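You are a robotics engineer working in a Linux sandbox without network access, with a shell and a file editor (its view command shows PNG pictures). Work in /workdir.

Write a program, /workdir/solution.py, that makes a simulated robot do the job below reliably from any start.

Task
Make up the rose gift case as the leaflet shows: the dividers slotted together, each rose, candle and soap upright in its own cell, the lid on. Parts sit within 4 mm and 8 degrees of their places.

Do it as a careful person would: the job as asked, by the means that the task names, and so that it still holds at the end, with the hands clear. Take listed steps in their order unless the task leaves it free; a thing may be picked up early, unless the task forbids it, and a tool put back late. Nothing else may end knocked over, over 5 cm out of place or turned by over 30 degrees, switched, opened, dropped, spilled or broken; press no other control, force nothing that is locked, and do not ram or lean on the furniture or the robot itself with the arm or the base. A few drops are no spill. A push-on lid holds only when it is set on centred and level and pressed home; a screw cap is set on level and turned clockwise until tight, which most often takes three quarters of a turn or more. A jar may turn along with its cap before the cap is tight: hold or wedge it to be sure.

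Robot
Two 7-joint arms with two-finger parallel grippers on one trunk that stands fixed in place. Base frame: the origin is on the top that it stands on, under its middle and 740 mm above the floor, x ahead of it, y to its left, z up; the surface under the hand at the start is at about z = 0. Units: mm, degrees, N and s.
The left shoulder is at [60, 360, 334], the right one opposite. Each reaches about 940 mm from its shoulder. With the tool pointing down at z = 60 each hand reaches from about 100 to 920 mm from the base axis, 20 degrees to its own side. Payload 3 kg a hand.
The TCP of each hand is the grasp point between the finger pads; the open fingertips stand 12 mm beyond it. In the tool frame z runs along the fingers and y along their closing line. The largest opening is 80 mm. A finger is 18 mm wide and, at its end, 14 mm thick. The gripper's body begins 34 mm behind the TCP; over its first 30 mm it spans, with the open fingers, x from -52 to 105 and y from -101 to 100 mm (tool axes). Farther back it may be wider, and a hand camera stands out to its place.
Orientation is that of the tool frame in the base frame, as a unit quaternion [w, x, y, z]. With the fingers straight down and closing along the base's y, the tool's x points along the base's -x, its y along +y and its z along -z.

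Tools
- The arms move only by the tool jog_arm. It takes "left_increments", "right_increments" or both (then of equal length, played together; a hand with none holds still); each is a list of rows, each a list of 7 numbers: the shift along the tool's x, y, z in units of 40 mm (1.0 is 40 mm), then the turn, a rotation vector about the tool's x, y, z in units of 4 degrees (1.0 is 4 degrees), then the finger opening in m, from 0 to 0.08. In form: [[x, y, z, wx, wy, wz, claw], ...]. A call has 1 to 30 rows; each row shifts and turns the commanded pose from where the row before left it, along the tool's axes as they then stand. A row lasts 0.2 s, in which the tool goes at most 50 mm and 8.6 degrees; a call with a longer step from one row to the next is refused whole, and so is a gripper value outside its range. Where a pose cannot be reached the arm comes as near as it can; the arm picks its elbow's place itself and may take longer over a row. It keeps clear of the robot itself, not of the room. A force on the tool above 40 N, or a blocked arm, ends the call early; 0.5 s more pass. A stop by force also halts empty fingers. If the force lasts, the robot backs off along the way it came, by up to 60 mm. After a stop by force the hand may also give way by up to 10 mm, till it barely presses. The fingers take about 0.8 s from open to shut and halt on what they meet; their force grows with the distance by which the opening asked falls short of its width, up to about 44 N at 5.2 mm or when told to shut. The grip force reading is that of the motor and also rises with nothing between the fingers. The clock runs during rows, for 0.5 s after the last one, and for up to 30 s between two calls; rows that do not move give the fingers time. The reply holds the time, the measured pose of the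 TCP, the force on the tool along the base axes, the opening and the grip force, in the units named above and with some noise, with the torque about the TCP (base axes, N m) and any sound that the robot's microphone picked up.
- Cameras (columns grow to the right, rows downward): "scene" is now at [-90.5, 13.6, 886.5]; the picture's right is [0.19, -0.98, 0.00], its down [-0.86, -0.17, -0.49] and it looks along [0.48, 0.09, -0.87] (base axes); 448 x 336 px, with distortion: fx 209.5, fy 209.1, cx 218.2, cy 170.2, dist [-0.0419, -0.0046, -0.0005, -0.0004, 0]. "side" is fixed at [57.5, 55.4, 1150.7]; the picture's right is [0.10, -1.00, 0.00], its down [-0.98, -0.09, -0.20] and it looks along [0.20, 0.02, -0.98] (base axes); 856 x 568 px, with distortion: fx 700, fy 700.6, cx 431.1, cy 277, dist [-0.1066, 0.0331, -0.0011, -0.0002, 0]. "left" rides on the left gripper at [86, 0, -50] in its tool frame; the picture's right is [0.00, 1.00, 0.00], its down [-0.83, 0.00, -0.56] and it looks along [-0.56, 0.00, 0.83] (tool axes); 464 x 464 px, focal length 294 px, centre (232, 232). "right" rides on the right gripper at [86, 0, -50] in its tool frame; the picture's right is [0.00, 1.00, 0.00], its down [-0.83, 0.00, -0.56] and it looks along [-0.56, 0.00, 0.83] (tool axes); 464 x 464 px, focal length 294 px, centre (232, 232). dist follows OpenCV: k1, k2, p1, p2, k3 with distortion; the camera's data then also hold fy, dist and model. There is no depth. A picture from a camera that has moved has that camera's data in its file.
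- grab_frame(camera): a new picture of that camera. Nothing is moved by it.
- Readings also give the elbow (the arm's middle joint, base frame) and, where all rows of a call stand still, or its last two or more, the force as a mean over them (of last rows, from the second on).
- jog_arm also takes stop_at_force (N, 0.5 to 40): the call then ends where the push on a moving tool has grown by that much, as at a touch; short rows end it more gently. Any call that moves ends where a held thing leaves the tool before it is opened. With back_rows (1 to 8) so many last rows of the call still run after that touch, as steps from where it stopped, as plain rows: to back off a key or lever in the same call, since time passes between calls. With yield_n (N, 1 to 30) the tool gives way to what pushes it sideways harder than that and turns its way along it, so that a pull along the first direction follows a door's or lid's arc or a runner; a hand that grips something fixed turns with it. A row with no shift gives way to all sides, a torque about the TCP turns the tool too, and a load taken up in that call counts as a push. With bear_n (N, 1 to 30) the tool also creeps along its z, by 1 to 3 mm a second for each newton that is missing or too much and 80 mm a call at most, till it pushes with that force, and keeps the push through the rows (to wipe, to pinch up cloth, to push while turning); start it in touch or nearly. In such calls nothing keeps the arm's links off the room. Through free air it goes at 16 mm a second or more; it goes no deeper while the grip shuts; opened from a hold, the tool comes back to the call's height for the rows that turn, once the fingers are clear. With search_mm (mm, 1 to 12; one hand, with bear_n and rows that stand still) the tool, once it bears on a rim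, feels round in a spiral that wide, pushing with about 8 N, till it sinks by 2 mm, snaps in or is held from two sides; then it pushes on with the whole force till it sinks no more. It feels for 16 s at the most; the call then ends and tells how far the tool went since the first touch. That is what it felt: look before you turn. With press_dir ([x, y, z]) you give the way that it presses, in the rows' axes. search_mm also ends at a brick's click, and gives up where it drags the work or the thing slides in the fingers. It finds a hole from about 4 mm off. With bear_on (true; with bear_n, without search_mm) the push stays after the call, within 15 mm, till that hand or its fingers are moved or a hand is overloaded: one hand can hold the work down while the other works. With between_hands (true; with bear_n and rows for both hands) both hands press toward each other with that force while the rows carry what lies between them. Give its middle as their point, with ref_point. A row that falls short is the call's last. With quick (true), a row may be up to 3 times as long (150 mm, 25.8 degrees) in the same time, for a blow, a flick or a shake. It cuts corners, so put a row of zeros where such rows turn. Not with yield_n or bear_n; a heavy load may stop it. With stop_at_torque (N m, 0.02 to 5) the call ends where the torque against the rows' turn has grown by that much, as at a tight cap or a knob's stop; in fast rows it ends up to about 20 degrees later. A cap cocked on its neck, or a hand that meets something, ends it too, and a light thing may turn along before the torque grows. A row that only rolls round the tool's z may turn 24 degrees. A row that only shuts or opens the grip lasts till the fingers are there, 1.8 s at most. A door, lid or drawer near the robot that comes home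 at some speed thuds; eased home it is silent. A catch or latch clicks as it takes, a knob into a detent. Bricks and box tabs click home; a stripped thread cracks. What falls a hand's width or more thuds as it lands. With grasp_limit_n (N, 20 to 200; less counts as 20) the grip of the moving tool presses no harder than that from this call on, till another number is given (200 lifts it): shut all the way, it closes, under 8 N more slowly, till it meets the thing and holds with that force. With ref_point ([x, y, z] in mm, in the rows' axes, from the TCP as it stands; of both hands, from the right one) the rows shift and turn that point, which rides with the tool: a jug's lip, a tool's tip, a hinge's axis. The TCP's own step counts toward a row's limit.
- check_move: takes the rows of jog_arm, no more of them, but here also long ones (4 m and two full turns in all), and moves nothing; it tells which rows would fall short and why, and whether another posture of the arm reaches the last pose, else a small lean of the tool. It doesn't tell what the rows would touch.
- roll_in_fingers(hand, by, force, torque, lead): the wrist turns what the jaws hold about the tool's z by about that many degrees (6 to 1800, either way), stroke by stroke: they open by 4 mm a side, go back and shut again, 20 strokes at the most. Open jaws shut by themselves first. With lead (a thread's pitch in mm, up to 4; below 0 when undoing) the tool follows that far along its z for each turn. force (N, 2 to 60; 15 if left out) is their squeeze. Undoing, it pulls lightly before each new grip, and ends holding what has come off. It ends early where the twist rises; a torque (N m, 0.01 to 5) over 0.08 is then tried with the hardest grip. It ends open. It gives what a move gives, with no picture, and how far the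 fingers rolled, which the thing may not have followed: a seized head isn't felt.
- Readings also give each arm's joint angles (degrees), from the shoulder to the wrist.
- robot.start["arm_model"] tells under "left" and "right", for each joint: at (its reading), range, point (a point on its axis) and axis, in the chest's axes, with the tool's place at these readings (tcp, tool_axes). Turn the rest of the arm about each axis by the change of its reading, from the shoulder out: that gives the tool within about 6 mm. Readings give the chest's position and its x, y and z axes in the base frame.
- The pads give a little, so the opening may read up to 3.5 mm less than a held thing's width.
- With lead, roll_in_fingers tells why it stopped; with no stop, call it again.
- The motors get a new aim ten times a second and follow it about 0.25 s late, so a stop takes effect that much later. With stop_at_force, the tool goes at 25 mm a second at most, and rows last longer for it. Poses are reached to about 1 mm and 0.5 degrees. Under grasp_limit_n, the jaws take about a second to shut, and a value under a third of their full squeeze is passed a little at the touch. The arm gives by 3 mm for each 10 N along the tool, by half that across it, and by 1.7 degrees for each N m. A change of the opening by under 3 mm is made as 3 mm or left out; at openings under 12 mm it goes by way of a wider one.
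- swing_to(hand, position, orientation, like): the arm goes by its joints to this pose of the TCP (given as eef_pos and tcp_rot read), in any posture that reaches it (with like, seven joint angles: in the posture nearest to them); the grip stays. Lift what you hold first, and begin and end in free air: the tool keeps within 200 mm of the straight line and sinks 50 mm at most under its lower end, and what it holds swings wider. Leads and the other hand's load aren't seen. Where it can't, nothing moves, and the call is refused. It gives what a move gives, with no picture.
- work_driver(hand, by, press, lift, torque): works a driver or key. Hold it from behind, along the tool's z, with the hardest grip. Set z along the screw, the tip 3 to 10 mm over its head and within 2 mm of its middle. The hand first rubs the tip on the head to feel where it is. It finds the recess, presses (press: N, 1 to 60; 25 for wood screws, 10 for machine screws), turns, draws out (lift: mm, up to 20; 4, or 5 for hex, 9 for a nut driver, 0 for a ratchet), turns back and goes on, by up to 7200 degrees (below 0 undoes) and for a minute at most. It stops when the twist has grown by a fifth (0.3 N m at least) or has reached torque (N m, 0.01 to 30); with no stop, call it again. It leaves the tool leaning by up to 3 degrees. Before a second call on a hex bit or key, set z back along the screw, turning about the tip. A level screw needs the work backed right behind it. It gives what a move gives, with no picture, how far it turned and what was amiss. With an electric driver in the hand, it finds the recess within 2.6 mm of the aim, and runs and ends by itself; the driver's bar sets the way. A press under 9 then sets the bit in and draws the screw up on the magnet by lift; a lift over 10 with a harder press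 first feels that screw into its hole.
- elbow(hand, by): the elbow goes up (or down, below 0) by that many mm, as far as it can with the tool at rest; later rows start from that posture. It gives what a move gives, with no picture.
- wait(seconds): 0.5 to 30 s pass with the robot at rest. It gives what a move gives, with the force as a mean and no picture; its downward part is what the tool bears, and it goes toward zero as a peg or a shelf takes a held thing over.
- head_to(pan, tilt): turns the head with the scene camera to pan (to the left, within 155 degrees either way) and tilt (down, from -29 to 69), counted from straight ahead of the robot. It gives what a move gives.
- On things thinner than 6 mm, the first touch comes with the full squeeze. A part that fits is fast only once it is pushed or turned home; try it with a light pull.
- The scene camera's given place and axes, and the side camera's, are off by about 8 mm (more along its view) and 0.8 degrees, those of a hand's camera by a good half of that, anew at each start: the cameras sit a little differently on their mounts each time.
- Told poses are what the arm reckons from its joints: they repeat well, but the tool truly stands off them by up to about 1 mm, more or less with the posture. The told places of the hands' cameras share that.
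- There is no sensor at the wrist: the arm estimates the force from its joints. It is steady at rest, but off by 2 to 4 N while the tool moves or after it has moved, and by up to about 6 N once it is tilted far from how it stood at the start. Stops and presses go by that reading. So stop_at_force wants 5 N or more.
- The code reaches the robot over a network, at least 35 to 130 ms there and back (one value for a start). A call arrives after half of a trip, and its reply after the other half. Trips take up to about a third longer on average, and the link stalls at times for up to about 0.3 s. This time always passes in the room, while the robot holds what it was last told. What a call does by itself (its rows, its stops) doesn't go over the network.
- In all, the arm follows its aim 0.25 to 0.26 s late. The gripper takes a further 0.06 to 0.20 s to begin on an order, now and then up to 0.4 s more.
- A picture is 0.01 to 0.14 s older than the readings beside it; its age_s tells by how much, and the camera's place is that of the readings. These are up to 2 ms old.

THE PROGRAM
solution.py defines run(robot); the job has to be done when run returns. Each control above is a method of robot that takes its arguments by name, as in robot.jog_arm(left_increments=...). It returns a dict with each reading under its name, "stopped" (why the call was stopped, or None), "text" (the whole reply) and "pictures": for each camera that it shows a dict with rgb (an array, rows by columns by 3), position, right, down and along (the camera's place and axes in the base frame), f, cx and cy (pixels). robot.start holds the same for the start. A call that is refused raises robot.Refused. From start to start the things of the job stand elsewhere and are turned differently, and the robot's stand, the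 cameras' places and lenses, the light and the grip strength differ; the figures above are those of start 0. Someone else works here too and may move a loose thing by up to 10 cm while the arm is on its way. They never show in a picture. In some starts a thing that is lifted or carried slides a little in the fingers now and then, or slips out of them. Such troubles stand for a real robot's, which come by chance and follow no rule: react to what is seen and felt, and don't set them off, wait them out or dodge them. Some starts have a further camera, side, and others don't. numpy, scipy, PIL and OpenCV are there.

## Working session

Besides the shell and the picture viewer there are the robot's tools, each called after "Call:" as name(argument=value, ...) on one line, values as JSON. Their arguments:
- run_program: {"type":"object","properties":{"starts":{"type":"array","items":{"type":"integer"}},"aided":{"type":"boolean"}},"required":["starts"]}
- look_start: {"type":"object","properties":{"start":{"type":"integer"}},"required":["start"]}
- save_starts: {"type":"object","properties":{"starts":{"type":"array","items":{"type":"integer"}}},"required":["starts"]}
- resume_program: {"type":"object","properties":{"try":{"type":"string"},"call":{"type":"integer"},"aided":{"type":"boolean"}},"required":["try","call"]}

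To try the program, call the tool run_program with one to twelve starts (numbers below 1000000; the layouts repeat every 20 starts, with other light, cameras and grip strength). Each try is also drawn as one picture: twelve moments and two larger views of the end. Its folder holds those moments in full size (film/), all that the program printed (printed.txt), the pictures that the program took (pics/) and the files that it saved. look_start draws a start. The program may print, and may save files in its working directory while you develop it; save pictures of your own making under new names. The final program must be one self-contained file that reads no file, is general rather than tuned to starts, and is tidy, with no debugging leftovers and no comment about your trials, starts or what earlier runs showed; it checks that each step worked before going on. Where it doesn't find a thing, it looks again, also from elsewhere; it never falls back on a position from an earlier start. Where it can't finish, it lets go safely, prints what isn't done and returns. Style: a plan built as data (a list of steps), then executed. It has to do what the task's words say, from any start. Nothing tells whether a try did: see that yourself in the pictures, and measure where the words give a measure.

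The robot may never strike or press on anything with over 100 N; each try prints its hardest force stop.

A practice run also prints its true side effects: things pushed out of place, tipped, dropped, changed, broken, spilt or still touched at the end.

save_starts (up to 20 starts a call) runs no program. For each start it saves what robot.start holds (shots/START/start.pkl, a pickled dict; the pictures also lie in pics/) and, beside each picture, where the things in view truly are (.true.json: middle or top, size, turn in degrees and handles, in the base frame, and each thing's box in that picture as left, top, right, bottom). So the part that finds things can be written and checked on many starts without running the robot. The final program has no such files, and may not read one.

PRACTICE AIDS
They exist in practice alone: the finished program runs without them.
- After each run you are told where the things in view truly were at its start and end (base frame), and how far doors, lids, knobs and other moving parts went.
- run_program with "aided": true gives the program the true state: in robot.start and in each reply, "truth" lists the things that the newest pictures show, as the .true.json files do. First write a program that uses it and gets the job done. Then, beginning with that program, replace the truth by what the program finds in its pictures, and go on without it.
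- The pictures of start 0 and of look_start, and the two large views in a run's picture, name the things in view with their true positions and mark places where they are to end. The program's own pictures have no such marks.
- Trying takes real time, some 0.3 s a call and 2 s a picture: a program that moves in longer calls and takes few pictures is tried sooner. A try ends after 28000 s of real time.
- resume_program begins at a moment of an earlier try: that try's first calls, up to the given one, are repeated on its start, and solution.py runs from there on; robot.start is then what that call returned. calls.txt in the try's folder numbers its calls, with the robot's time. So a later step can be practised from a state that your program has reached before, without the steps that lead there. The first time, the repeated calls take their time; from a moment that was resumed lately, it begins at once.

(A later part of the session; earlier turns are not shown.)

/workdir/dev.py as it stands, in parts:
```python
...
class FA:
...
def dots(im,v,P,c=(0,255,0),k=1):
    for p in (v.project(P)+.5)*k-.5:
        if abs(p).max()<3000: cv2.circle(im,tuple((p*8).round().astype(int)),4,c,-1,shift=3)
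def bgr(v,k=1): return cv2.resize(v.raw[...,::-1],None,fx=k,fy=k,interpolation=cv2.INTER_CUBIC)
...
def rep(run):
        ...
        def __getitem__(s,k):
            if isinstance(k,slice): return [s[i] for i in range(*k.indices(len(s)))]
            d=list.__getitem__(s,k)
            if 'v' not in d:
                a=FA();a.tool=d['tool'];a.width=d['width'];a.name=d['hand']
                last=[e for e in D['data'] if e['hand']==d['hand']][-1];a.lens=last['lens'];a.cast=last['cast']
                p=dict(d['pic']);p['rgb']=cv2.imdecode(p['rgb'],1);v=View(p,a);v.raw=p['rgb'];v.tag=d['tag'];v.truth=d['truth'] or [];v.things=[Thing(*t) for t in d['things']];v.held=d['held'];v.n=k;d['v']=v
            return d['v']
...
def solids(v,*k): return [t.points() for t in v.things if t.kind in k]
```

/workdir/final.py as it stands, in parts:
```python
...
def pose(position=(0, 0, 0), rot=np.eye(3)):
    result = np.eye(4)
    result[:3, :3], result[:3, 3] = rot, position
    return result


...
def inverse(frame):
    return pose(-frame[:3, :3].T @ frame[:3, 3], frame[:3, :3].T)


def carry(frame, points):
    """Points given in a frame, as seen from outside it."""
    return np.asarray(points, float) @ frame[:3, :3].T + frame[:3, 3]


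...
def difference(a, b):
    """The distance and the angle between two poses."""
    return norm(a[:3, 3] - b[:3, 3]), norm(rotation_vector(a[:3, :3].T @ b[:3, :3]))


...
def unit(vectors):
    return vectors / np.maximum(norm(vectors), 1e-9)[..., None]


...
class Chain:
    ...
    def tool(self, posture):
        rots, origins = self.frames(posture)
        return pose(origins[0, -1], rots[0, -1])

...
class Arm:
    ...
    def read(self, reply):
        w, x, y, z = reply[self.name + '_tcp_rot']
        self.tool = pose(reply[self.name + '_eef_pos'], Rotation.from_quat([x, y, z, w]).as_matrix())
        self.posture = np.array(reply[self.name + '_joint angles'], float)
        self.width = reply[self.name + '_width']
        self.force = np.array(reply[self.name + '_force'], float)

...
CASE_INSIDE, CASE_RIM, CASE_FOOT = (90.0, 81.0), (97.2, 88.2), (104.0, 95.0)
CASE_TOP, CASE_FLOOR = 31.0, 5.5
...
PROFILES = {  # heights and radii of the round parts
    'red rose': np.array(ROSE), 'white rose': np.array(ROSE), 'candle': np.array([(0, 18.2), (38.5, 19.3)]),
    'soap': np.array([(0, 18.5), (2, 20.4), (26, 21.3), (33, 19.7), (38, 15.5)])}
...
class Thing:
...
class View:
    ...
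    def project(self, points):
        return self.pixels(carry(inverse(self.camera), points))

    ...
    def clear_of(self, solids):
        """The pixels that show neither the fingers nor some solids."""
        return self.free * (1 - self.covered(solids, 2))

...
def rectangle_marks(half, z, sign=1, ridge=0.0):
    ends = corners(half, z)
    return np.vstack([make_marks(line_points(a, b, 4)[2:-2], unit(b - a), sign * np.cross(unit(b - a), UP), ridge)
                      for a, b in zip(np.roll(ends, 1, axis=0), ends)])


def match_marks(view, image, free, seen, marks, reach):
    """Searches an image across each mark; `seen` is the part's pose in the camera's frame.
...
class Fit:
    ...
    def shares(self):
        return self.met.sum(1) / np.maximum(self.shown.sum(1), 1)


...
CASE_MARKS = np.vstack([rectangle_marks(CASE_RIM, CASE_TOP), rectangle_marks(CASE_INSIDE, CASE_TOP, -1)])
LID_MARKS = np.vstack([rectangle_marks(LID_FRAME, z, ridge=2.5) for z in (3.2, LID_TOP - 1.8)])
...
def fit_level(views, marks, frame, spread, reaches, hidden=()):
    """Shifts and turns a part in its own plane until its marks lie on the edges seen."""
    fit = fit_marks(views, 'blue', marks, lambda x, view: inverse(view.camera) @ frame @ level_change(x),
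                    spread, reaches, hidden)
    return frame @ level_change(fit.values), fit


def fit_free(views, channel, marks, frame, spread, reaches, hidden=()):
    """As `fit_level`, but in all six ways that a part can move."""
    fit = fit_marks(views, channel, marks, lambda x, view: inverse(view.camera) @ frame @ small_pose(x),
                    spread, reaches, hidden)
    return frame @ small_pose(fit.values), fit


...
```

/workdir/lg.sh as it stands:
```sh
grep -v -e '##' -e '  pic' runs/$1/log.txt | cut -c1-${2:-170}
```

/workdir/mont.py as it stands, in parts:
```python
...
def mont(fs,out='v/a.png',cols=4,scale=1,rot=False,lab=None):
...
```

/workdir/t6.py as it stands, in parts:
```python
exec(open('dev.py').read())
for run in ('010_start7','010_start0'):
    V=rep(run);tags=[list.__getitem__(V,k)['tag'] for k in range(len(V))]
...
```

View /workdir/runs/012_start13/film.png

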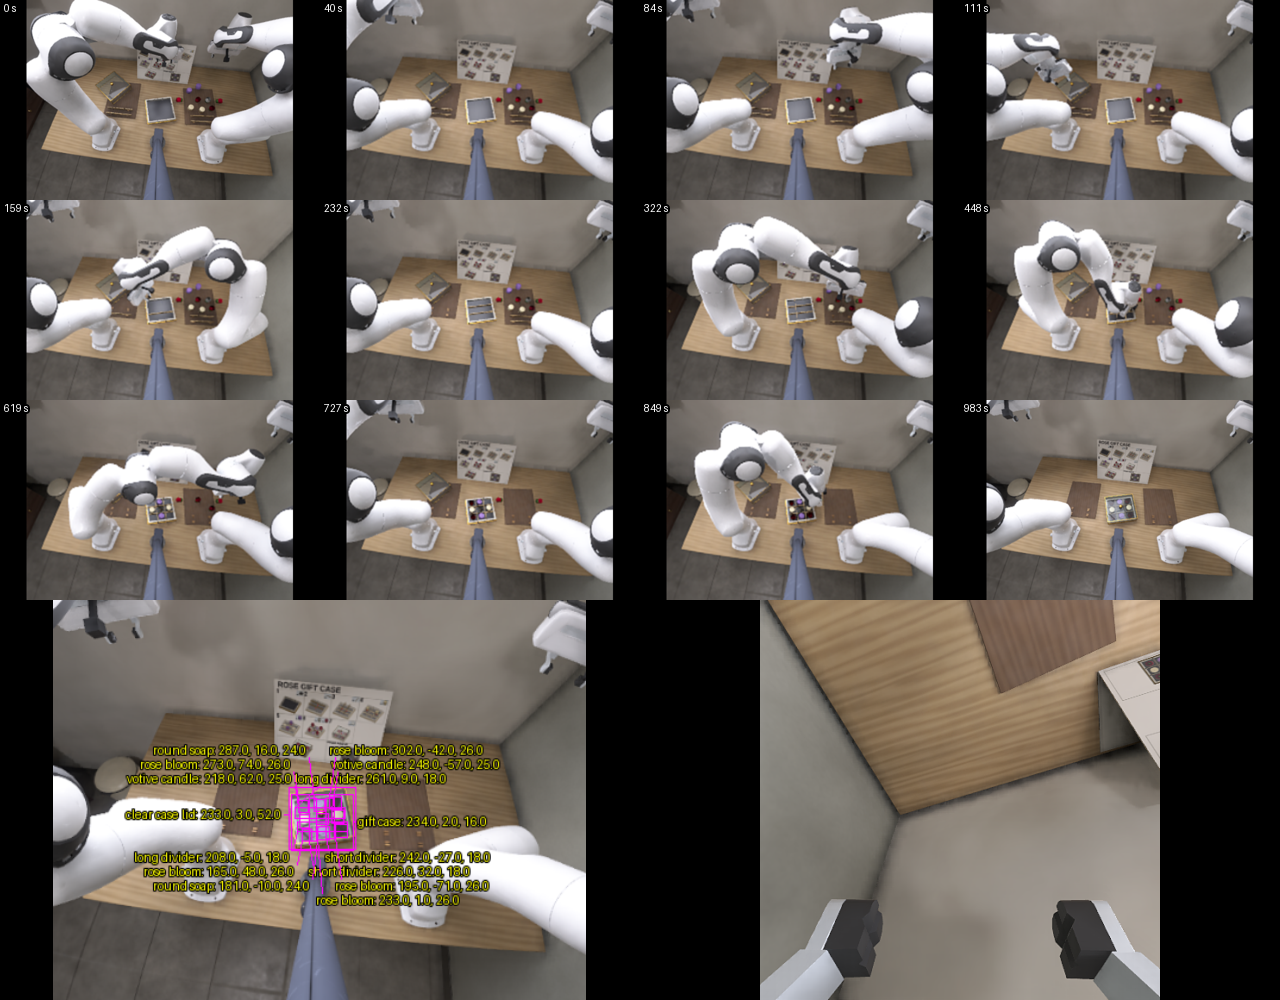

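```bash
cd /workdir && ls runs/012_start13 runs/012_start13/film; for r in 4 13; do echo "--- $r"; sh lg.sh 012_start$r 140 | grep -v -e '^case True' -e '^found' -e '^choose' -e '^gripped' -e '^lid 1' | cut -c1-120; done
```

```text
runs/012_start13:
calls.txt
data.pkl
film
film.png
log.txt
pics
printed.txt
solution.py

runs/012_start13/film:
00_0s.png
01_40s.png
02_84s.png
03_111s.png
04_159s.png
05_232s.png
06_322s.png
07_448s.png
08_619s.png
09_727s.png
10_849s.png
11_983s.png
--- 4
[-790.  720.] [('case', 353.0, -19.0, 0.0, 0), ('leaflet', 522.0, -40.0, 0.0, 0), ('lid', 384.0, 313.0, 8.0, 0), ('long 
===== long divider at (0, 0.5)
hold right lid [385.5 313.9   7.8] [ 0.   0.  71.5] 180.0 135.0 [63.1 48.3  1.6 74.2 -1.7 57.4 28.9]
lid [-0.   0.   0.3  0.4 -0.1  0. ] [1.  0.9 0.9] [323 356 237]
put down at [440.2 275.   71.3] 179.78
left 11.2
===== long divider at (0, 0.5)
hold right long divider [246.8 335.4  21. ] [-72.    0.   27.7] 168.0 180.0 [ 69.4  31.7   4.5 116.1  -2.   20.4  -6.3]
divider [0.  0.4 0. ] 90 90 0.7
divider [0. 0. 0.] 0 0 -0.9
lowered [0.3 1.7 1.4] [0.5 0.2 1.3]
sunk [-1.8  0.5 -0.5] [ 0.  -0.3  0.2] [1. 1.] [86 86]
offset 2.21
===== long divider at (0, -0.5)
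hold left long divider [208.  341.4  21. ] [81.   0.  24.5] 135.0 180.0 [-38.5  -0.3  -8.4 168.1  28.9  55.3   8.3]
divider [ 0.   0.6 -0.4] 85 85 -0.3
put down at [418.9 587.6  24. ] 134.96
left 0.0
===== long divider at (0, -0.5)
hold left long divider [339.8 600.5  13. ] [18.  -0.  23.7] 168.0 -0.0 [ 25.8  11.5 -61.2 157.4   3.8  25.6 -48.5]
divider [ 0.   1.2 -0. ] 50 53 -0.3
divider [-0.  -1.  -0.4] 16 23 None
divider [-0.  -1.1 -0.4] 14 23 None
TROUBLE the long divider does not sit well in the fingers
===== long divider at (0, -0.5)
put down at [322.2 552.9  23.8] 168.02
left 1.8
hold left long divider [339.6 550.6  13. ] [18.  -0.  23.7] 168.0 -0.0 [ 64.9  50.6 -79.4 156.8  65.4  50.3 -84.7]
divider [-0.   0.9  0.1] 63 69 0.1
divider [ 0.   0.8 -0.3] 15 23 -0.1
lowered [-0.1 -1.   0.8] [ 0.1 -0.3  0.1]
sunk [-1.8  0.1 -0.7] [-0.  -0.  -0.4] [1.  0.9] [86 86]
offset 2.07
===== short divider at (0.5, 0)
hold left short divider [ 263.7 -326.5   21. ] [12. -0. 24.] 180.0 -0.0 [ 75.2  44.5  -2.3  88.8   2.3  46.8 -15.9]
divider [-0.   0.7  0.2] 58 58 0.9
divider [ 0.   1.3 -0.2] 17 18 0.5
lowered [-0.1  0.   0.3] [-0.3  0.1  0.5]
case False [0.6 0.  0.1] [0.4 1. ] 179 253
case False [ 0.  -0.2  0.1] [1.  0.4] 171 245
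TROUBLE the case does not stay in sight
===== short divider at (-0.5, 0)
hold left short divider [ 223.7 -327.4   21. ] [75.   0.  25.9] 146.0 180.0 [  53.8   33.6   18.3  131.7   -6.5  -16.  -
divider [-0.  -0.1 -0. ] 68 68 -2.7
put down at [ 312.1 -475.2   25.6] 146.03
left 0.0
===== short divider at (-0.5, 0)
hold right short divider [ 315.7 -549.5   13. ] [-12.    0.   23.7] 168.0 180.0 [  19.5   22.4  -58.3  145.6 -146.8  -17
divider [ 0.   0.3 -0.1] 81 81 None
divider [-0.  -0.7 -0.1] 16 26 -2.3
lowered [0.2 0.1 2.2] [-0.1 -0.8  0.3]
sunk [ 0.   0.3 -1. ] [-0.  -0.2 -0.1] [1. 1.] [77 77]
offset 1.43
===== candle at (1, 0)
hold left candle [ 371.5 -258.    28. ] [ 0.  0. 39.] 180.0 105.0 [ 62.2  40.8   1.3  92.8  -1.2  46.4 -11.1]
round (array([-1.1,  0.8,  0.1]), np.float64(1.7249392219419395), np.float32(0.6932067))
lowered [-0.1 -0.9  0.2] [ 0.1 -0.7  0.2]
in cell [-10.   -1.4   9.1] 7.02
offset False
===== candle at (-1, 0)
closely [ 290.9 -191.    26.4] 16.93 [-0.   0.3  1. ]
hold left candle [ 290.9 -191.    26.4] [ 0.  0. 39.] 180.0 105.0 [ 48.7  24.6  16.7 131.1   0.    9.7 -12. ]
round (array([-0.2, -0.1,  0. ]), np.float64(0.6136938440516637), np.float32(0.6565315))
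lowered [-0.5  0.4  4.3] [ 1.2 -0.2  2.3]
in cell None inf
offset False
===== soap at (0, 1)
hold right soap [ 453.9 -246.1   28. ] [ 0.  0. 39.] 180.0 180.0 [  2.    4.6  13.5 154.4  -3.   21.1  18.2]
round (array([-0.1, -0.1,  2.2]), np.float64(0.5779714010547803), np.float32(0.98646724))
lowered [ 1.  -0.5  0.7] [-1.1  0.4 -0.5]
in cell [ 2.6 -0.4  4.6] 0.31
offset 1.29
===== soap at (0, -1)
closely [ 525.2 -410.9   25.2] 14.07 [ 0.2 -0.1  1. ]
hold right soap [ 525.2 -410.9   25.2] [ 0.  0. 39.] 180.0 105.0 [  9.8  18.7 -16.3 130.4   9.2  46.   61.5]
round (array([ 0. , -0.2,  0.3]), np.float64(0.5795203157026174), np.float32(0.98447794))
lowered [0.2 0.2 6.5] [0.5 0.2 1.9]
in cell [-2.2  2.1  2. ] 0.35
offset 1.92
===== white rose at (0, 0)
hold right white rose [ 449.8 -422.4   28. ] [ 0.  0. 39.] 180.0 165.0 [ 12.3   2.8 -20.8 157.2   2.9  20.2   3.8]
round (array([ 0.3, -0.2,  0. ]), np.float64(0.9983800457825529), np.float32(0.9487777))
lowered [-0.7  1.4  0.9] [ 0.2 -0.   0.2]
in cell [ 4.1 -1.3 17. ] 3.87
offset False
===== red rose at (1, 1)
hold left red rose [ 355.8 -205.    28. ] [ 0.  0. 39.] 180.0 120.0 [ 59.9  32.7   2.6 107.4  -2.2  40.    3.8]
round (array([-1.2, -1.1, -0.7]), np.float64(1.2710691006854296), np.float32(0.9588748))
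lowered [ 0.3 -0.6 -0.7] [ 0.3 -0.5  0.3]
in cell [ 2.5 -1.2  1.9] 0.53
offset 0.65
===== red rose at (1, -1)
hold left red rose [ 310.6 -355.9   28. ] [ 0.  0. 39.] 180.0 90.0 [ 58.5  55.5  18.4  68.8 -17.8  58.4 -11.2]
round (array([-0.4, -0.2, -1.5]), np.float64(1.0192167921770634), np.float32(0.94640595))
lowered [-0.3 -0.2  0.8] [ 0.7  0.5 -0.2]
case False [ 0.2 -0.1 -0.3] [0.5] 45 35
in cell [ 0.1 -3.2  0.4] 0.5
offset 0.88
===== red rose at (-1, 1)
hold left red rose [ 382.4 -396.    28. ] [ 0.   0.  40.5] 170.0 105.0 [61.5 61.9  8.8 57.5 -7.8 51.2 -5.6]
round (array([-0.7,  0.1, -2.5]), np.float64(1.2962283885478953), np.float32(0.8932119))
lowered [ 0.1 -0.4  0.6] [ 0.4 -0.4 -0.4]
in cell [ 2.7 -1.7 -0. ] 0.55
offset 0.72
===== red rose at (-1, -1)
hold left red rose [ 301.7 -267.8   28. ] [ 0.  0. 39.] 180.0 105.0 [61.4 38.1  8.4 98.2 -7.5 44.2 -1.5]
round (array([-0.4, -0.2,  0.9]), np.float64(0.904644264753192), np.float32(0.9257322))
lowered [ 0.  -0.9  0.3] [ 0.2 -0.   0.1]
in cell [ 0.6 -1.1  0.7] 0.41
offset 0.2
===== lid
hold left lid [439.  275.4   8.4] [ 0.   0.  71.5] 180.0 90.0 [ 25.9  -4.6 -13.8 158.4  -2.5  26.2 -40.3]
lid [ 0.1  0.  -0.4 -0.1 -0.1 -0. ] [0.9 1.  0.8] [368 368 280]
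in hand [-4.   0.8 -0.3 -0.6 -0.8  1.4] [0.5] 56
lowered [-0.4 -1.8 -3.4] [ 0.6  0.2 16. ]
lid on [-0.6  0.2 -0.2] [-0.   0.2 -0. ] [0.6 0.5]
offset 0.74
cpu 135.19
--- 13
[-755.  770.] [('case', 234.0, 5.0, 0.0, 0), ('leaflet', 494.0, 16.0, 0.0, 0), ('lid', 374.0, 383.0, 5.0, 3), ('long div
===== long divider at (0, 0.5)
hold right long divider [205.7 296.5  21. ] [-72.    0.   23.7] 168.0 180.0 [ 66.9  27.1   8.2 125.7  -0.7  16.  -16.6]
divider [-0.   0.9  0.3] 90 90 1.3
divider [0. 0. 0.] 0 0 -0.9
lowered [ 0.4 -0.3  0.6] [-0.4  0.3  0.8]
sunk [-0. -0. -1.] [0.  0.2 0.1] [1. 1.] [86 86]
offset 1.27
===== long divider at (0, -0.5)
hold right long divider [166.3 296.5  21. ] [-72.    0.   27.7] 168.0 180.0 [ 29.3  38.   46.5 123.3 -54.2  26.8  23.9]
divider [ 0.   0.7 -0. ] 90 90 0.5
divider [0. 0. 0.] 0 0 -0.9
lowered [-1.1  0.3  0.3] [ 0.6 -0.2  1.7]
sunk [-0.   0.3 -0.9] [-0.  -0.1  0.1] [0.9 1. ] [86 86]
offset 1.11
===== short divider at (0.5, 0)
hold left short divider [ 214.6 -296.6   21. ] [66.  -0.  23.7] 168.0 -0.0 [ 70.4  27.6   4.9 124.5   0.1  16.2 -11.3]
divider [ 0.   0.8 -0.3] 81 81 -3.3
divider [0. 0. 0.] 0 0 -1.1
lowered [-0.7  2.2  0.7] [0.2 0.4 0.2]
sunk [-0.  -0.4 -0.7] [ 0.   0.2 -0.1] [1. 1.] [77 77]
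offset 1.18
===== short divider at (-0.5, 0)
hold right short divider [ 174.3 -301.5   21. ] [75.   0.  23.1] 126.0 180.0 [-11.8  49.5  72.2 153.  -53.3  93.7  26.6]
divider [ 0.  -0.9  0.3] 81 81 0.1
TROUBLE the right arm stopped in row 4 (right hand): the held thing left the tool; the commanded pose is now the measure
===== short divider at (-0.5, 0)
hold left short divider [ 173.6 -297.5   21. ] [66.  -0.  27.7] 168.0 -0.0 [ 74.9  26.2   4.2 126.3  -1.1  15.7  -6.4]
divider [-0.   0.5  0.1] 81 81 -1.7
divider [0. 0. 0.] 0 0 -0.7
lowered [0.  2.2 1. ] [-0.4  0.4  0.3]
sunk [-0.  -0.2 -0.4] [ 0.   0.1 -0. ] [1. 1.] [77 77]
offset 0.65
===== candle at (1, 0)
hold left candle [ 267.8 -218.    28. ] [ 0.  0. 39.] 180.0 105.0 [ 64.5  29.5   5.9 113.2  -4.8  37.5  -1.6]
round (array([-0.2,  0.5,  0.5]), np.float64(0.6529365837579348), np.float32(0.8422366))
lowered [-0.7  2.1  0.4] [-0.2  0.4 -0.3]
in cell [-12.   -4.2   2.2] 3.23
offset False
===== candle at (-1, 0)
hold left candle [ 260.6 -298.1   28. ] [ 0.  0. 39.] 180.0 45.0 [ 64.3  40.7  10.2  93.9  -9.2  46.2 -56.6]
round (array([-0.9,  0.1,  1.3]), np.float64(1.2495192643407576), np.float32(0.76172554))
lowered [0.5 1.1 1.1] [ 0.7 -0.3  0.3]
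in cell None inf
offset False
===== soap at (0, 1)
hold left soap [ 413.2 -207.    28. ] [ 0.  0. 39.] 180.0 60.0 [ 56.7  37.    1.5  99.7  -1.3  43.3 -61.1]
round (array([-0. ,  0.1,  2.4]), np.float64(0.6397782061407105), np.float32(0.9870683))
lowered [-0.6  1.7  2.3] [-0.3  0.5 -0.3]
in cell [ 0.9 -1.3  3.8] 0.54
offset 0.73
===== soap at (0, -1)
closely [ 464.3 -282.5   26.5] 17.78 [0.3 0.  1. ]
hold right soap [ 464.3 -282.5   26.5] [ 0.  0. 39.] 180.0 180.0 [ -1.5  13.1  11.7 138.2  -2.5  46.7  12.3]
round (array([-0.1,  0.1,  0.2]), np.float64(0.631580993869469), np.float32(0.9885614))
lowered [0.7 0.  0.3] [ 0.6 -0.1  1.8]
in cell [0.3 0.9 4.3] 0.35
offset 1.88
===== white rose at (0, 0)
hold left white rose [ 345.9 -346.7   28. ] [ 0.  0. 39.] 180.0 105.0 [ 59.1  55.5  13.6  67.5 -13.1  58.4  -1.2]
round (array([-0.7, -0.7,  1.9]), np.float64(0.7735428848750052), np.float32(0.92223763))
lowered [-0.7  2.6  0.7] [ 0.5 -0.6  0.5]
in cell [ 1.  -1.  20.8] 4.36
offset False
===== red rose at (1, 1)
hold left red rose [ 338.4 -271.4   28. ] [ 0.  0. 39.] 180.0 120.0 [62.1 40.6  4.8 93.4 -4.3 46.2  8.7]
round (array([-0.6, -0.7,  1.2]), np.float64(0.9052378727487822), np.float32(0.9435484))
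lowered [ 0.   0.4 -0.5] [-0.1  0.1  0.7]
in cell [-1.4  0.1  2.5] 0.45
offset 0.71
===== red rose at (1, -1)
hold left red rose [ 278.8 -373.7   28. ] [ 0.  0. 39.] 180.0 30.0 [ 57.7  58.6  25.   65.4 -24.4  60.9 -66.2]
round (array([-0.2,  0.3,  0.6]), np.float64(0.8380481081294091), np.float32(0.9365442))
lowered [-1.1  0.7  1.5] [ 0.2 -0.6  0.1]
case False [-0.1  0.3 -0.2] [0.5] 46 42
case False [-0.  -1.2 -0.1] [0.5] 46 43
TROUBLE the case does not stay in sight
===== red rose at (-1, 1)
closely [ 354.7 -438.8   19.8] 92.36 [ 0.1 -1.  -0. ]
hold right red rose [ 354.7 -438.8   19.8] [-0.7 10.  27.6] 120.0 -86.26 [  59.1  -37.5 -104.6  158.6  -22.2   38.7 -113
round (array([ 0.2, -0.2, -0.8]), np.float64(0.7511161662198731), np.float32(0.8983638))
put down at [ 365.7 -385.2   35.7] 119.94
left 5.2
===== red rose at (-1, 1)
hold left red rose [ 366.2 -368.    28. ] [ 0.  0. 39.] 180.0 120.0 [64.4 63.2  5.3 52.3 -5.2 64.8  9.1]
round (array([-0.2, -0.3,  0.9]), np.float64(0.8034932794388148), np.float32(0.9126299))
lowered [-1.7  1.5  2.6] [ 0.4 -0.5 -0.2]
in cell [-1.  -0.6  0.8] 0.47
offset 0.66
===== red rose at (-1, -1)
closely [ 328.9 -135.6   18.8] 83.17 [-0.1  1.   0.1]
hold left red rose [ 328.9 -135.6   18.8] [ 0.5 -9.9 29.2] 110.0 93.17 [ 44.6  22.9  15.  135.1   3.   11.2 -31.9]
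round (array([-0.2,  0.5, -0.6]), np.float64(0.9252693602508124), np.float32(0.93820786))
TROUBLE the left arm stopped in row 29 (left hand): the held thing left the tool; the commanded pose is now the measured
===== red rose at (-1, -1)
hold left red rose [ 390.5 -198.    28. ] [ 0.  0. 39.] 180.0 90.0 [ 59.9  34.1  -0.6 104.8   0.5  41.1 -31. ]
round (array([-0.2, -0.6,  0.5]), np.float64(0.782232610681298), np.float32(0.9448568))
lowered [1.4 1.2 1. ] [ 0.1 -0.5  0.3]
in cell [0.7 2.2 0.4] 0.53
offset 0.57
===== lid
hold left lid [374.2 382.5   6.4] [ 0.   0.  71.5] 180.0 -0.0 [-118.    61.5   95.3  162.9  -72.3   63.8  -85.9]
lid [-0.2  0.1  0.4  0.3  0.4 -0.1] [0.9 1.  0.7] [368 368 230]
in hand [ 1.4 -0.2  0.1 -0.5  0.1  0.2] [0.8] 88
lowered [0.  1.8 0.6] [ 0.4 -0.5 -0.2]
lid on [ 0.3  0.7 -0.6] [ 0.3 -0.2 -0.1] [0.7 0.6]
offset 1.46
cpu 136.92
```

```bash
cd /workdir && grep -B12 'case False' runs/012_start4/log.txt | grep -e pic -e 'case False' | cut -c1-100; echo; grep -B5 'case False' runs/012_start13/log.txt | grep -e pic -e 'case False'| cut -c1-100; tail -32 runs/012_start4/log.txt | cut -c1-190; grep -B8 -A3 'TROUBLE the .* arm stopped' runs/012_start13/log.txt | cut -c1-220
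```

```text
  pic 46 check/inspect/pair_over
  pic 47 check/inspect/pair_over
case False [0.6 0.  0.1] [0.4 1. ] 179 253
  pic 48 inspect/find_case/pair_over
  pic 49 inspect/find_case/pair_over
  pic 50 check/inspect/pair_over
  pic 51 check/inspect/pair_over
case False [ 0.  -0.2  0.1] [1.  0.4] 171 245
  pic 101 work/attempt/set_in/hover_over/measure_hold
  pic 102 attempt/check/inspect
case False [ 0.2 -0.1 -0.3] [0.5] 45 35

  pic 87 attempt/check/inspect
case False [-0.1  0.3 -0.2] [0.5] 46 42
  pic 88 inspect/find_case/pair_over
  pic 89 inspect/find_case/pair_over
  pic 90 attempt/check/inspect
case False [-0.  -1.2 -0.1] [0.5] 46 43
  ## 714 jog_a l 963.7 [494.  289.4 274.5] [ 64  -4 -54 128  -2  76 -35] 2 F [-0.3 -1.9 -1.9] w 43.7  
  ## 716 jog_a l 965.5 [439.6 276.2 140.3] [ 66  -8 -56 158 -14  27 -32] 5 F [ 0.   0.  -0.7] w 43.7  
  pic 118 work/attempt/take
lid [ 0.1  0.  -0.4 -0.1 -0.1 -0. ] [0.9 1.  0.8] [368 368 280]
  ## 719 jog_a l 967.9 [439.5 277.  118.7] [ 70  -1 -58 159  -2  22 -41] 2 F [ 0.6  0.5 -0.1] w 43.7  
  ## 720 jog_a l 970.1 [439.7 276.3  78.8] [ 62  11 -43 157  27  17 -62] 8 F [ 0.2 -0.8  0. ] w 43.7  
  ## 721 jog_a l 970.9 [438.2 275.4  79.6] [ 62  11 -43 157  28  16 -62] 1 F [ 0.7 -0.6  0.5] w 43.7  
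  ## 722 jog_a l 972.3 [438.3 275.6  79.6] [ 62  11 -43 157  28  16 -62] 2 F [ 1.6 -0.7  1.1] w 21.8  
gripped 21.8
  ## 723 jog_a l 973.4 [438.1 276.   91.7] [ 65   8 -48 158  20  18 -57] 2 F [-1.3 -0.9 -4.9] w 21.8  
  ## 724 jog_a l 974.8 [438.3 275.8 141.8] [ 69  -9 -60 158 -18  27 -30] 4 F [ 0.9 -0.7 -4.8] w 21.8  
  ## 726 jog_a l 979.4 [350.6 -15.1 142.3] [ 93   9 -39 142  11  31 -63] 17 F [-0.1  0.1 -2.8] w 21.8  
  pic 119 work/attempt/set_in/hover_over/measure_hold
in hand [-4.   0.8 -0.3 -0.6 -0.8  1.4] [0.5] 56
case True [-1.2 -0.4 -0.1] [0.8] 63 136
  ## 729 jog_a l 981.8 [356.  -17.7 125. ] [ 93  14 -40 140  18  31 -70] 2 F [-0.1 -0.8 -3.7] w 21.8  
  ## 730 jog_a l 982.6 [355.9 -18.6 125.6] [ 94  14 -40 140  18  31 -70] 1 F [-0.2  0.1 -3.8] w 21.8  
  ## 731 jog_a l 983.4 [355.9 -19.4 125.9] [ 94  14 -40 140  17  31 -69] 1 F [-0.2 -0.7 -3.9] w 21.8  
  ## 732 jog_a l 984.3 [356.1 -19.1 126.1] [ 93  14 -40 140  18  31 -70] 1 F [-0.2 -1.4 -4.1] w 21.8  
  ## 733 jog_a l 987.2 [356.7 -18.7  99.9] [ 90  18 -35 140  23  29 -74] 16 F [-0.4 -1.8 -3.4] w 21.8 stopped in row 12 (left hand): the force on the tool changed by as much as was asked; th
lowered [-0.4 -1.8 -3.4] [ 0.6  0.2 16. ]
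  ## 734 jog_a l 988.5 [356.5 -18.9  99.4] [ 90  18 -35 140  23  28 -73] 2 F [-1.1 -0.8 -1.5] w 43.7  
  ## 735 jog_a l 990.1 [356.6 -18.6 159. ] [ 94   8 -41 140   9  35 -64] 5 F [ 1.2 -1.  -1.7] w 43.7  
  ## 736 swing l 992.8 [406.9 -99.9 194.6] [ 68  43 -20  77   8 104  -5] 0 F [ 1.  -0.8 -2.7] w 43.7  
  pic 120 check/inspect/pair_over
  ## 740 jog_a l 996.1 [364.4 -20.  229.1] [ 73   1 -23 132   4  53  -6] 6 F [ 0.9  0.8 -1.6] w 43.7  
  pic 121 check/inspect/pair_over
case True [0.5 1.7 0. ] [1.  0.7] 254 224
lid on [-0.6  0.2 -0.2] [-0.   0.2 -0. ] [0.6 0.5]
offset 0.74
  ## 743 swing l 1000.9 [400.  470.2 559.9] [-13 -33  -3 117  -2  96   4] 0 F [ 1.2 -0.8 -1.8] w 43.7  
cpu 135.19
  ## 217 jog_a r 294.5 [ 170.  -227.1   30.1] [ -8  49  60 155 -61  87  28] 8 F [ 0.  -0.6  0.3] w 12.2  
  ## 218 jog_a r 295.3 [ 169.8 -225.9   31. ] [ -8  49  60 155 -61  87  28] 1 F [ 0.4 -0.8  0.1] w 12.2  
  ## 219 jog_a r 296.0 [ 168.8 -227.3   31.2] [ -8  49  60 156 -62  86  28] 1 F [-0.1 -0.5  0. ] w 12.2  
  ## 220 jog_a r 296.8 [ 169.9 -226.3   31.3] [ -8  49  60 156 -62  86  27] 1 F [ 0.3 -1.   0.3] w 12.2  
  ## 221 jog_a r 298.0 [ 169.9 -226.3   31.2] [ -8  49  60 156 -61  86  27] 2 F [-0.4 -1.1 -0.2] w 2.7  
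gripped 2.7
  ## 222 jog_a r 299.0 [ 169.9 -226.2   42.9] [-10  47  63 156 -60  87  26] 2 F [-0.8 -0.9 -0.4] w 2.7  
  ## 223 jog_a r 300.1 [ 169.7 -225.5   89.4] [-20  42  77 160 -53  90  22] 4 F [ 0.6 -0.5 -0.9] w 0.0 stopped in row 4 (right hand): the held thing left the tool; the commanded pose is now the measured one 
TROUBLE the right arm stopped in row 4 (right hand): the held thing left the tool; the commanded pose is now the measured one
  ## 224 jog_a r 301.7 [ 169.5 -226.2  130. ] [-30  42  90 161 -47  95  20] 5 F [-0.2 -0.9 -1.3] w 0.0  
===== short divider at (-0.5, 0)
  ## 225 swing r 304.7 [ 422.3 -445.2  483.6] [-25 -26  12 121  -2  96   1] 0 F [ 0.1  0.6 -0.1] w 0.0  
--
round (array([-0.2,  0.5, -0.6]), np.float64(0.9252693602508124), np.float32(0.93820786))
  ## 614 jog_a l 850.3 [ 327.8 -122.6   67. ] [ 45  27  14 134   1   9 -31] 2 F [0.5 2.7 1.4] w 52.8  
  ## 615 jog_a l 852.5 [ 328.  -127.3   28.8] [ 47  33  12 131   0   5 -30] 8 F [-1.5  1.8  0.8] w 52.8  
  ## 616 jog_a l 854.0 [ 328.2 -127.2   28.7] [ 47  33  12 131   0   5 -30] 2 F [0.4 2.2 0.8] w 39.5  
gripped 39.5
  ## 617 jog_a l 855.0 [ 328.2 -127.1   40.3] [ 47  31  13 132   0   6 -30] 2 F [0.3 1.7 0.5] w 40.3  
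  ## 618 jog_a l 856.4 [ 328.5 -127.2   90.2] [ 44  24  16 134   1  12 -30] 4 F [-0.3  0.4  1. ] w 39.5  
  ## 620 jog_a l 863.1 [ 390.3 -191.3   98.7] [ 16  42  38 118 132  34   2] 29 F [0.1 0.1 1. ] w 22.4 stopped in row 29 (left hand): the held thing left the tool; the commanded pose is now the measured one 
TROUBLE the left arm stopped in row 29 (left hand): the held thing left the tool; the commanded pose is now the measured one
  ## 621 jog_a l 864.5 [ 390.6 -191.1  130. ] [ 14  37  40 119 131  32   6] 4 F [-1.3 -0.3  0.9] w 0.0  
===== red rose at (-1, -1)
  ## 622 swing l 868.4 [ 438.3 -220.9  209.4] [ 55  49   2  60   0  92 -36] 0 F [-0.9  2.6 -0.4] w 0.0  
```

```bash
cd /workdir && cat > t7.py <<'E'
exec(open('dev.py').read())
A=rep('012_start4');B=rep('012_start13')
ims=[]
for v in (A[46],A[51],A[102],B[87],A[119]):
    im=bgr(v,1);case=[t for t in v.things if t.kind=='case'][0].frame
    hidden=solids(v,*PROFILES)
    fr,fit=fit_level([v],CASE_MARKS,case,[20,20,10],(8,4,2,2),hidden)
    P=carry(fr,CASE_MARKS[:,:3])
    dots(im,v,P[fit.met[0]],(0,255,0));dots(im,v,P[fit.shown[0]&~fit.met[0]],(0,0,255))
    ims.append(im)
v=A[119];im=bgr(v,1);fr=v.tool@inverse(v.held[1]);dots(im,v,carry(fr,LID_MARKS[:,:3]),(255,0,0));ims.append(im)
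mont(ims,3)
E
cat mont.py; python3 t7.py
```

```text
import cv2,numpy as np,glob,sys
def mont(fs,out='v/a.png',cols=4,scale=1,rot=False,lab=None):
    ims=[cv2.imread(f) if isinstance(f,str) else f for f in fs]
    ims=[cv2.rotate(i,cv2.ROTATE_180) if rot else i for i in ims]
    H,W=ims[0].shape[:2]
    ims=[cv2.resize(i,(int(W*scale),int(H*scale)),interpolation=cv2.INTER_AREA if scale<1 else cv2.INTER_CUBIC) for i in ims]
    for k,(i,f) in enumerate(zip(ims,fs)):
        t=lab[k] if lab else (f.split('/')[-1][:-4] if isinstance(f,str) else '')
        cv2.putText(i,t,(4,14),0,0.45,(255,255,0),1)
    cols=min(cols,len(ims))
    ims+=[np.zeros_like(ims[0])]*(-len(ims)%cols)
    cv2.imwrite(out,np.vstack([np.hstack(ims[r:r+cols]) for r in range(0,len(ims),cols)]))
if __name__=='__main__':
    run=glob.glob(f'runs/{sys.argv[1]}*')[0]
    fs=[f for f in sorted(glob.glob(run+'/pics/*.png')) if '/000' not in f and 'scene' not in f and 'side' not in f]
    if len(sys.argv)>2:
        a,b=int(sys.argv[2]),int(sys.argv[3]); fs=[f for f in fs if a<=int(f.split('/')[-1].split('_')[0])<=b]
    mont(fs,rot=True,scale=float(sys.argv[4]) if len(sys.argv)>4 else 1,cols=int(sys.argv[5]) if len(sys.argv)>5 else 4)Traceback (most recent call last):
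  File "/workdir/t7.py", line 12, in <module>
    mont(ims,3)
    ~~~~^^^^^^^
  File "/workdir/mont.py", line 12, in mont
    cv2.imwrite(out,np.vstack([np.hstack(ims[r:r+cols]) for r in range(0,len(ims),cols)]))
    ~~~~~~~~~~~^^^^^^^^^^^^^^^^^^^^^^^^^^^^^^^^^^^^^^^^^^^^^^^^^^^^^^^^^^^^^^^^^^^^^^^^^^^
cv2.error: OpenCV(4.12.0) :-1: error: (-5:Bad argument) in function 'imwrite'
> Overload resolution failed:
>  - Expected 'filename' to be a str or path-like object
>  - Expected 'filename' to be a str or path-like object
```

View /workdir/v/a.png

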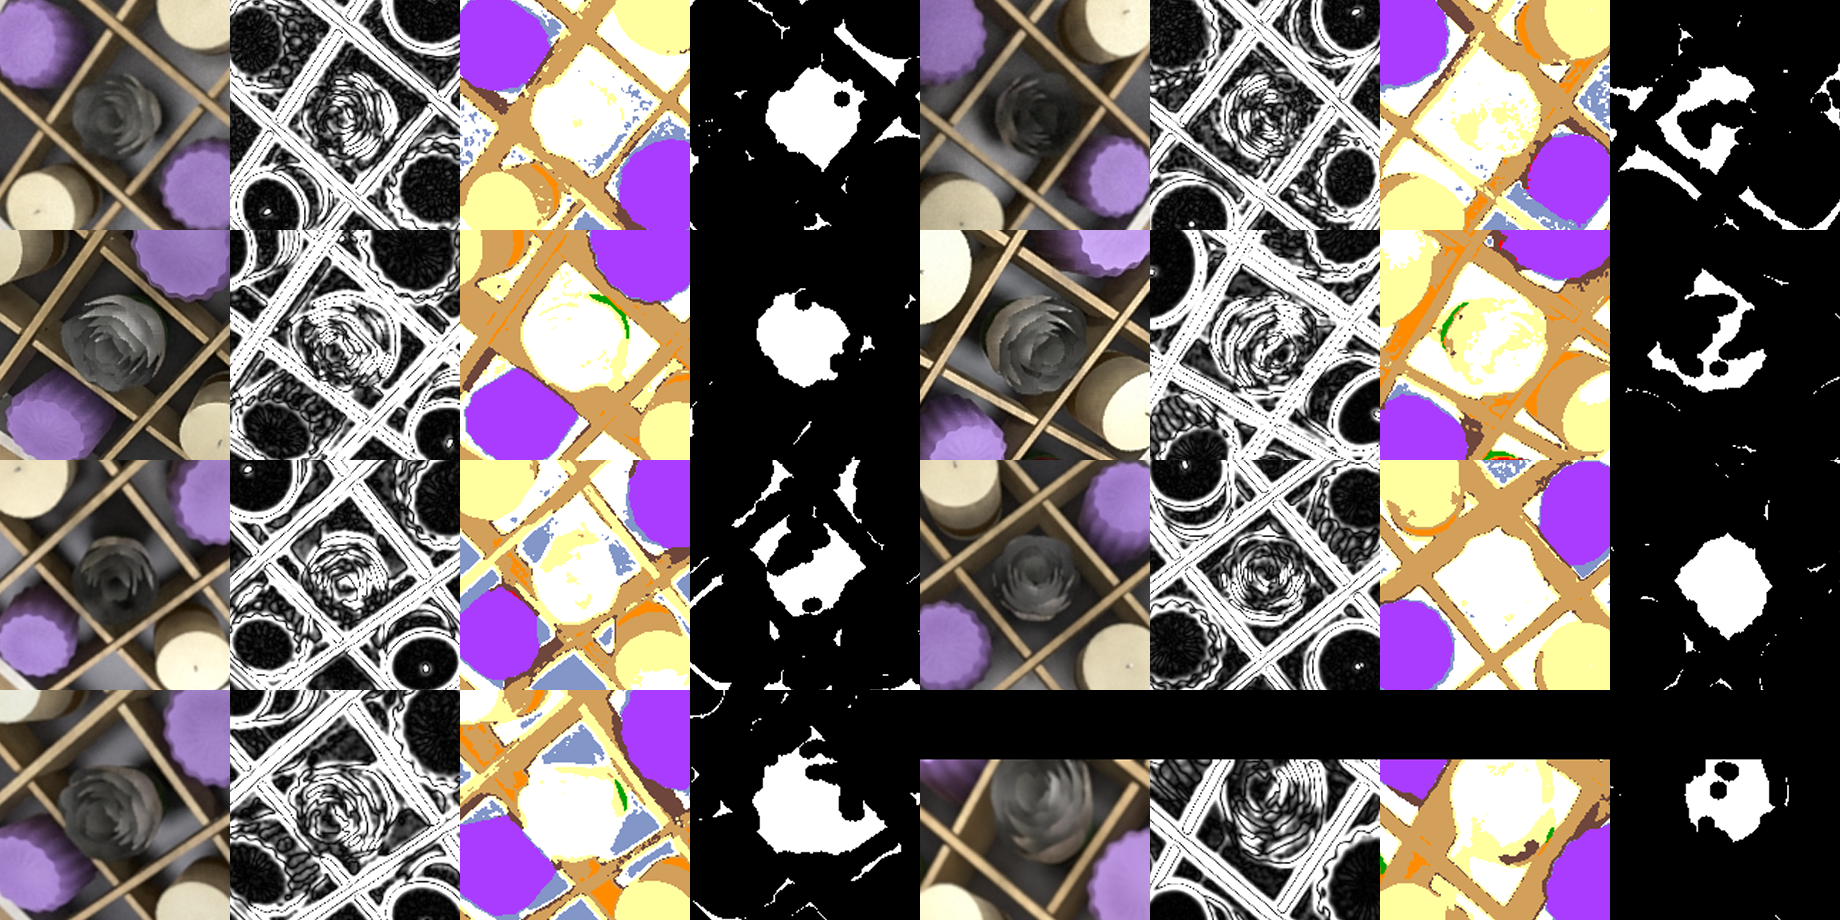

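```bash
cd /workdir && sed -i 's/mont(ims,3)/mont(ims,cols=3)/' t7.py && python3 t7.py
```

```text
(no output)
```

View /workdir/v/a.png

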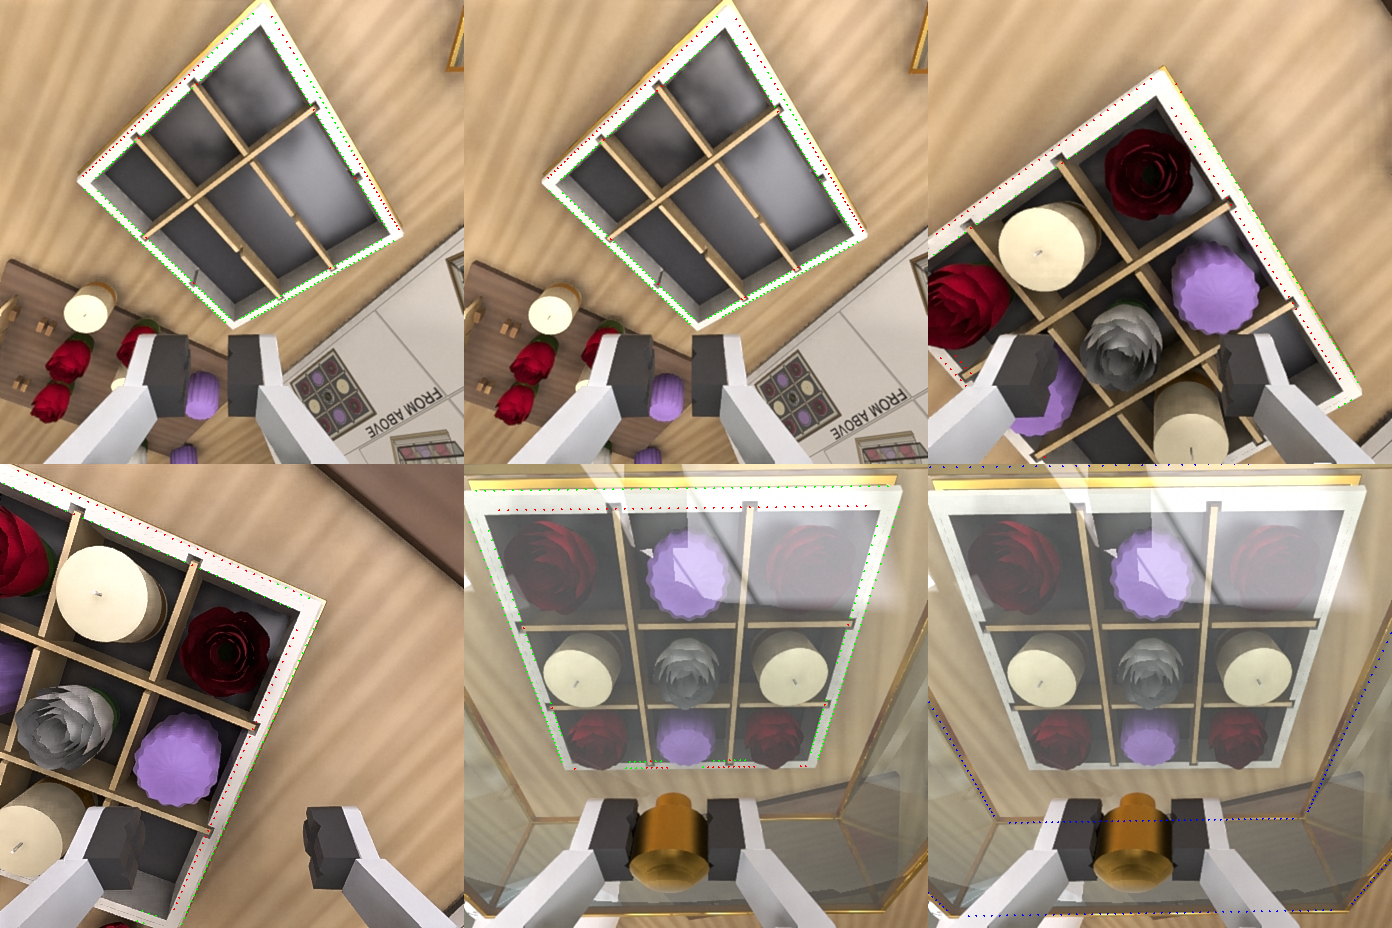

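```bash
cd /workdir && cat > t8.py <<'E'
exec(open('dev.py').read())
import collections
R=collections.defaultdict(list)
for run in ('012_start4','012_start13','012_start15','012_start11','010_start7','010_start0'):
  A=rep(run)
  for k in range(len(A)):
    if not any(t in list.__getitem__(A,k)['tag'] for t in ('inspect','measure_hold')): continue
    v=A[k];case=[t for t in v.things if t.kind=='case'][0].frame
    hidden=solids(v,*PROFILES)
    fr,fit=fit_free([v],'blue',CASE_MARKS,case,[3,3,2,.5,.5,1],(8,5,5,5),hidden)
    sh,ok,px,nr=match_marks(v,v.blue,v.clear_of(hidden),inverse(v.camera)@fr,CASE_MARKS,6)
    P=carry(fr,CASE_MARKS[:,:3]);e=np.sum((px-v.project(P))*nr,1)
    sc=np.sum((v.project(P+CASE_MARKS[:,6:9]@fr[:3,:3].T)-v.project(P))*nr,1)
    n=len(P)//2;outer=np.arange(len(P))<len(rectangle_marks(CASE_RIM,CASE_TOP))
    facing=np.sum((CASE_MARKS[:,6:9]@fr[:3,:3].T)*unit(v.eye-P),1)>0   # wall below this edge visible
    for o in (0,1):
      for f in (0,1):
        for lo,hi in ((0,1.2),(1.2,1.8),(1.8,4)):
            m=ok&(outer==o)&(facing==f)&(sc>lo)&(sc<=hi)
            if m.sum()>8: R[run,o,f,lo].append((np.median(e[m]),np.median(e[m]/sc[m])))
  for o in (0,1):
    for f in (0,1):
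      print(run,'outer' if o else 'inner','wall seen' if f else 'no wall  ',[(lo,len(R[run,o,f,lo]),np.median(R[run,o,f,lo],0).round(2).tolist()) for lo in (0,1.2,1.8) if R[run,o,f,lo]])
E
python3 t8.py
```

```text
012_start4 inner no wall   [(1.2, 1, [2.57, 1.59]), (1.8, 11, [0.13, 0.06])]
012_start4 inner wall seen [(0, 24, [0.36, 0.33]), (1.2, 31, [0.5, 0.33]), (1.8, 25, [0.63, 0.3])]
012_start4 outer no wall   [(0, 30, [0.26, 0.26]), (1.2, 33, [0.37, 0.26]), (1.8, 28, [0.68, 0.27])]
012_start4 outer wall seen [(1.2, 1, [1.75, 1.05]), (1.8, 7, [0.05, 0.01])]
012_start13 inner no wall   [(1.8, 8, [-0.01, -0.01])]
012_start13 inner wall seen [(0, 21, [0.24, 0.25]), (1.2, 27, [0.4, 0.26]), (1.8, 23, [0.34, 0.17])]
012_start13 outer no wall   [(0, 22, [0.16, 0.15]), (1.2, 30, [0.21, 0.14]), (1.8, 23, [0.6, 0.27])]
012_start13 outer wall seen [(1.8, 6, [1.33, 0.64])]
012_start15 inner no wall   [(1.2, 1, [0.25, 0.15]), (1.8, 7, [0.02, 0.0])]
012_start15 inner wall seen [(0, 17, [0.3, 0.28]), (1.2, 26, [0.38, 0.25]), (1.8, 23, [0.62, 0.24])]
012_start15 outer no wall   [(0, 22, [0.16, 0.16]), (1.2, 27, [0.23, 0.14]), (1.8, 22, [0.81, 0.33])]
012_start15 outer wall seen [(1.2, 1, [0.11, 0.07]), (1.8, 6, [0.0, -0.0])]
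012_start11 inner no wall   [(1.8, 2, [0.05, 0.02])]
012_start11 inner wall seen [(0, 6, [0.4, 0.4]), (1.2, 7, [0.48, 0.37]), (1.8, 5, [0.31, 0.14])]
012_start11 outer no wall   [(0, 6, [0.32, 0.37]), (1.2, 7, [0.41, 0.29]), (1.8, 6, [0.54, 0.26])]
012_start11 outer wall seen [(1.8, 1, [-0.0, -0.0])]
010_start7 inner no wall   [(1.2, 10, [2.62, 1.67]), (1.8, 1, [0.19, 0.11])]
010_start7 inner wall seen [(0, 22, [0.29, 0.29]), (1.2, 25, [0.54, 0.37]), (1.8, 14, [1.41, 0.71])]
010_start7 outer no wall   [(0, 22, [0.17, 0.16]), (1.2, 25, [0.3, 0.22]), (1.8, 14, [0.8, 0.38])]
010_start7 outer wall seen [(1.2, 10, [0.68, 0.43]), (1.8, 3, [0.67, 0.35])]
010_start0 inner no wall   [(1.2, 10, [3.27, 2.11]), (1.8, 3, [4.06, 2.11])]
010_start0 inner wall seen [(0, 20, [0.42, 0.39]), (1.2, 25, [0.58, 0.42]), (1.8, 13, [0.62, 0.3])]
010_start0 outer no wall   [(0, 20, [0.24, 0.23]), (1.2, 24, [0.39, 0.29]), (1.8, 13, [0.68, 0.3])]
010_start0 outer wall seen [(1.2, 10, [0.51, 0.33]), (1.8, 3, [0.3, 0.16])]
```

```bash
cd /workdir && cat > t8.py <<'E'
exec(open('dev.py').read())
for g,reaches in ((0,(8,4,2,2)),(0.35,(8,4,3,3)),(0.5,(8,4,3,3))):
 M=np.vstack([rectangle_marks(np.add(CASE_RIM,g), CASE_TOP), rectangle_marks(np.subtract(CASE_INSIDE,g), CASE_TOP, -1)])
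 along=np.abs(M[:,3])>.5
 S=[];W=[]
 for run in ('012_start4','012_start13','012_start15','010_start7'):
  A=globals().setdefault('c'+run,None) or rep(run);globals()['c'+run]=A
  for k in range(len(A)):
    if not any(t in list.__getitem__(A,k)['tag'] for t in ('inspect','measure_hold')): continue
    v=A[k];case=[t for t in v.things if t.kind=='case'][0].frame
    hidden=solids(v,*PROFILES)
    if v.held and v.held[0]!='lid': hidden+=Thing(v.held[0],v.tool@inverse(v.held[1])).solids()
    fr,fit=fit_level([v],M,case,[20,20,10],reaches,hidden)
    S.append((fit.shares()[0],min(fit.met[:,along].sum(),fit.met[:,~along].sum())))
    if g==.35:
      for d in ((9,0),(0,14),(25,0),(0,40)):
        f2,fit=fit_level([v],M,case@pose((*d,0)),[20,20,10],reaches,hidden)
        if difference(f2,fr)[0]>2: W.append((fit.shares()[0],min(fit.met[:,along].sum(),fit.met[:,~along].sum())))
 S=np.array(S);print(g,len(S),np.sort(S[:,0])[:14],np.sort(S[:,1])[:8])
 if W: W=np.array(W);print('wrong',len(W),np.sort(W[W[:,1]>=10,0])[::-1][:30])
E
python3 t8.py
```

```text
0 143 [0.47 0.54 0.54 0.56 0.57 0.58 0.62 0.63 0.63 0.63 0.65 0.67 0.67 0.67] [13. 14. 14. 15. 15. 16. 16. 17.]
0.35 143 [0.56 0.56 0.61 0.65 0.66 0.67 0.71 0.71 0.72 0.73 0.73 0.74 0.74 0.77] [13. 14. 15. 15. 15. 16. 17. 28.]
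wrong 564 [0.81 0.81 0.79 0.78 0.78 0.77 0.77 0.76 0.75 0.75 0.75 0.74 0.74 0.74 0.74 0.73 0.72 0.72 0.72 0.72 0.71 0.71 0.71 0.7  0.7  0.7  0.7  0.7  0.7  0.69]
0.5 143 [0.5  0.58 0.58 0.61 0.63 0.65 0.65 0.67 0.68 0.68 0.74 0.75 0.76 0.76] [13. 15. 15. 15. 16. 16. 16. 28.]
```

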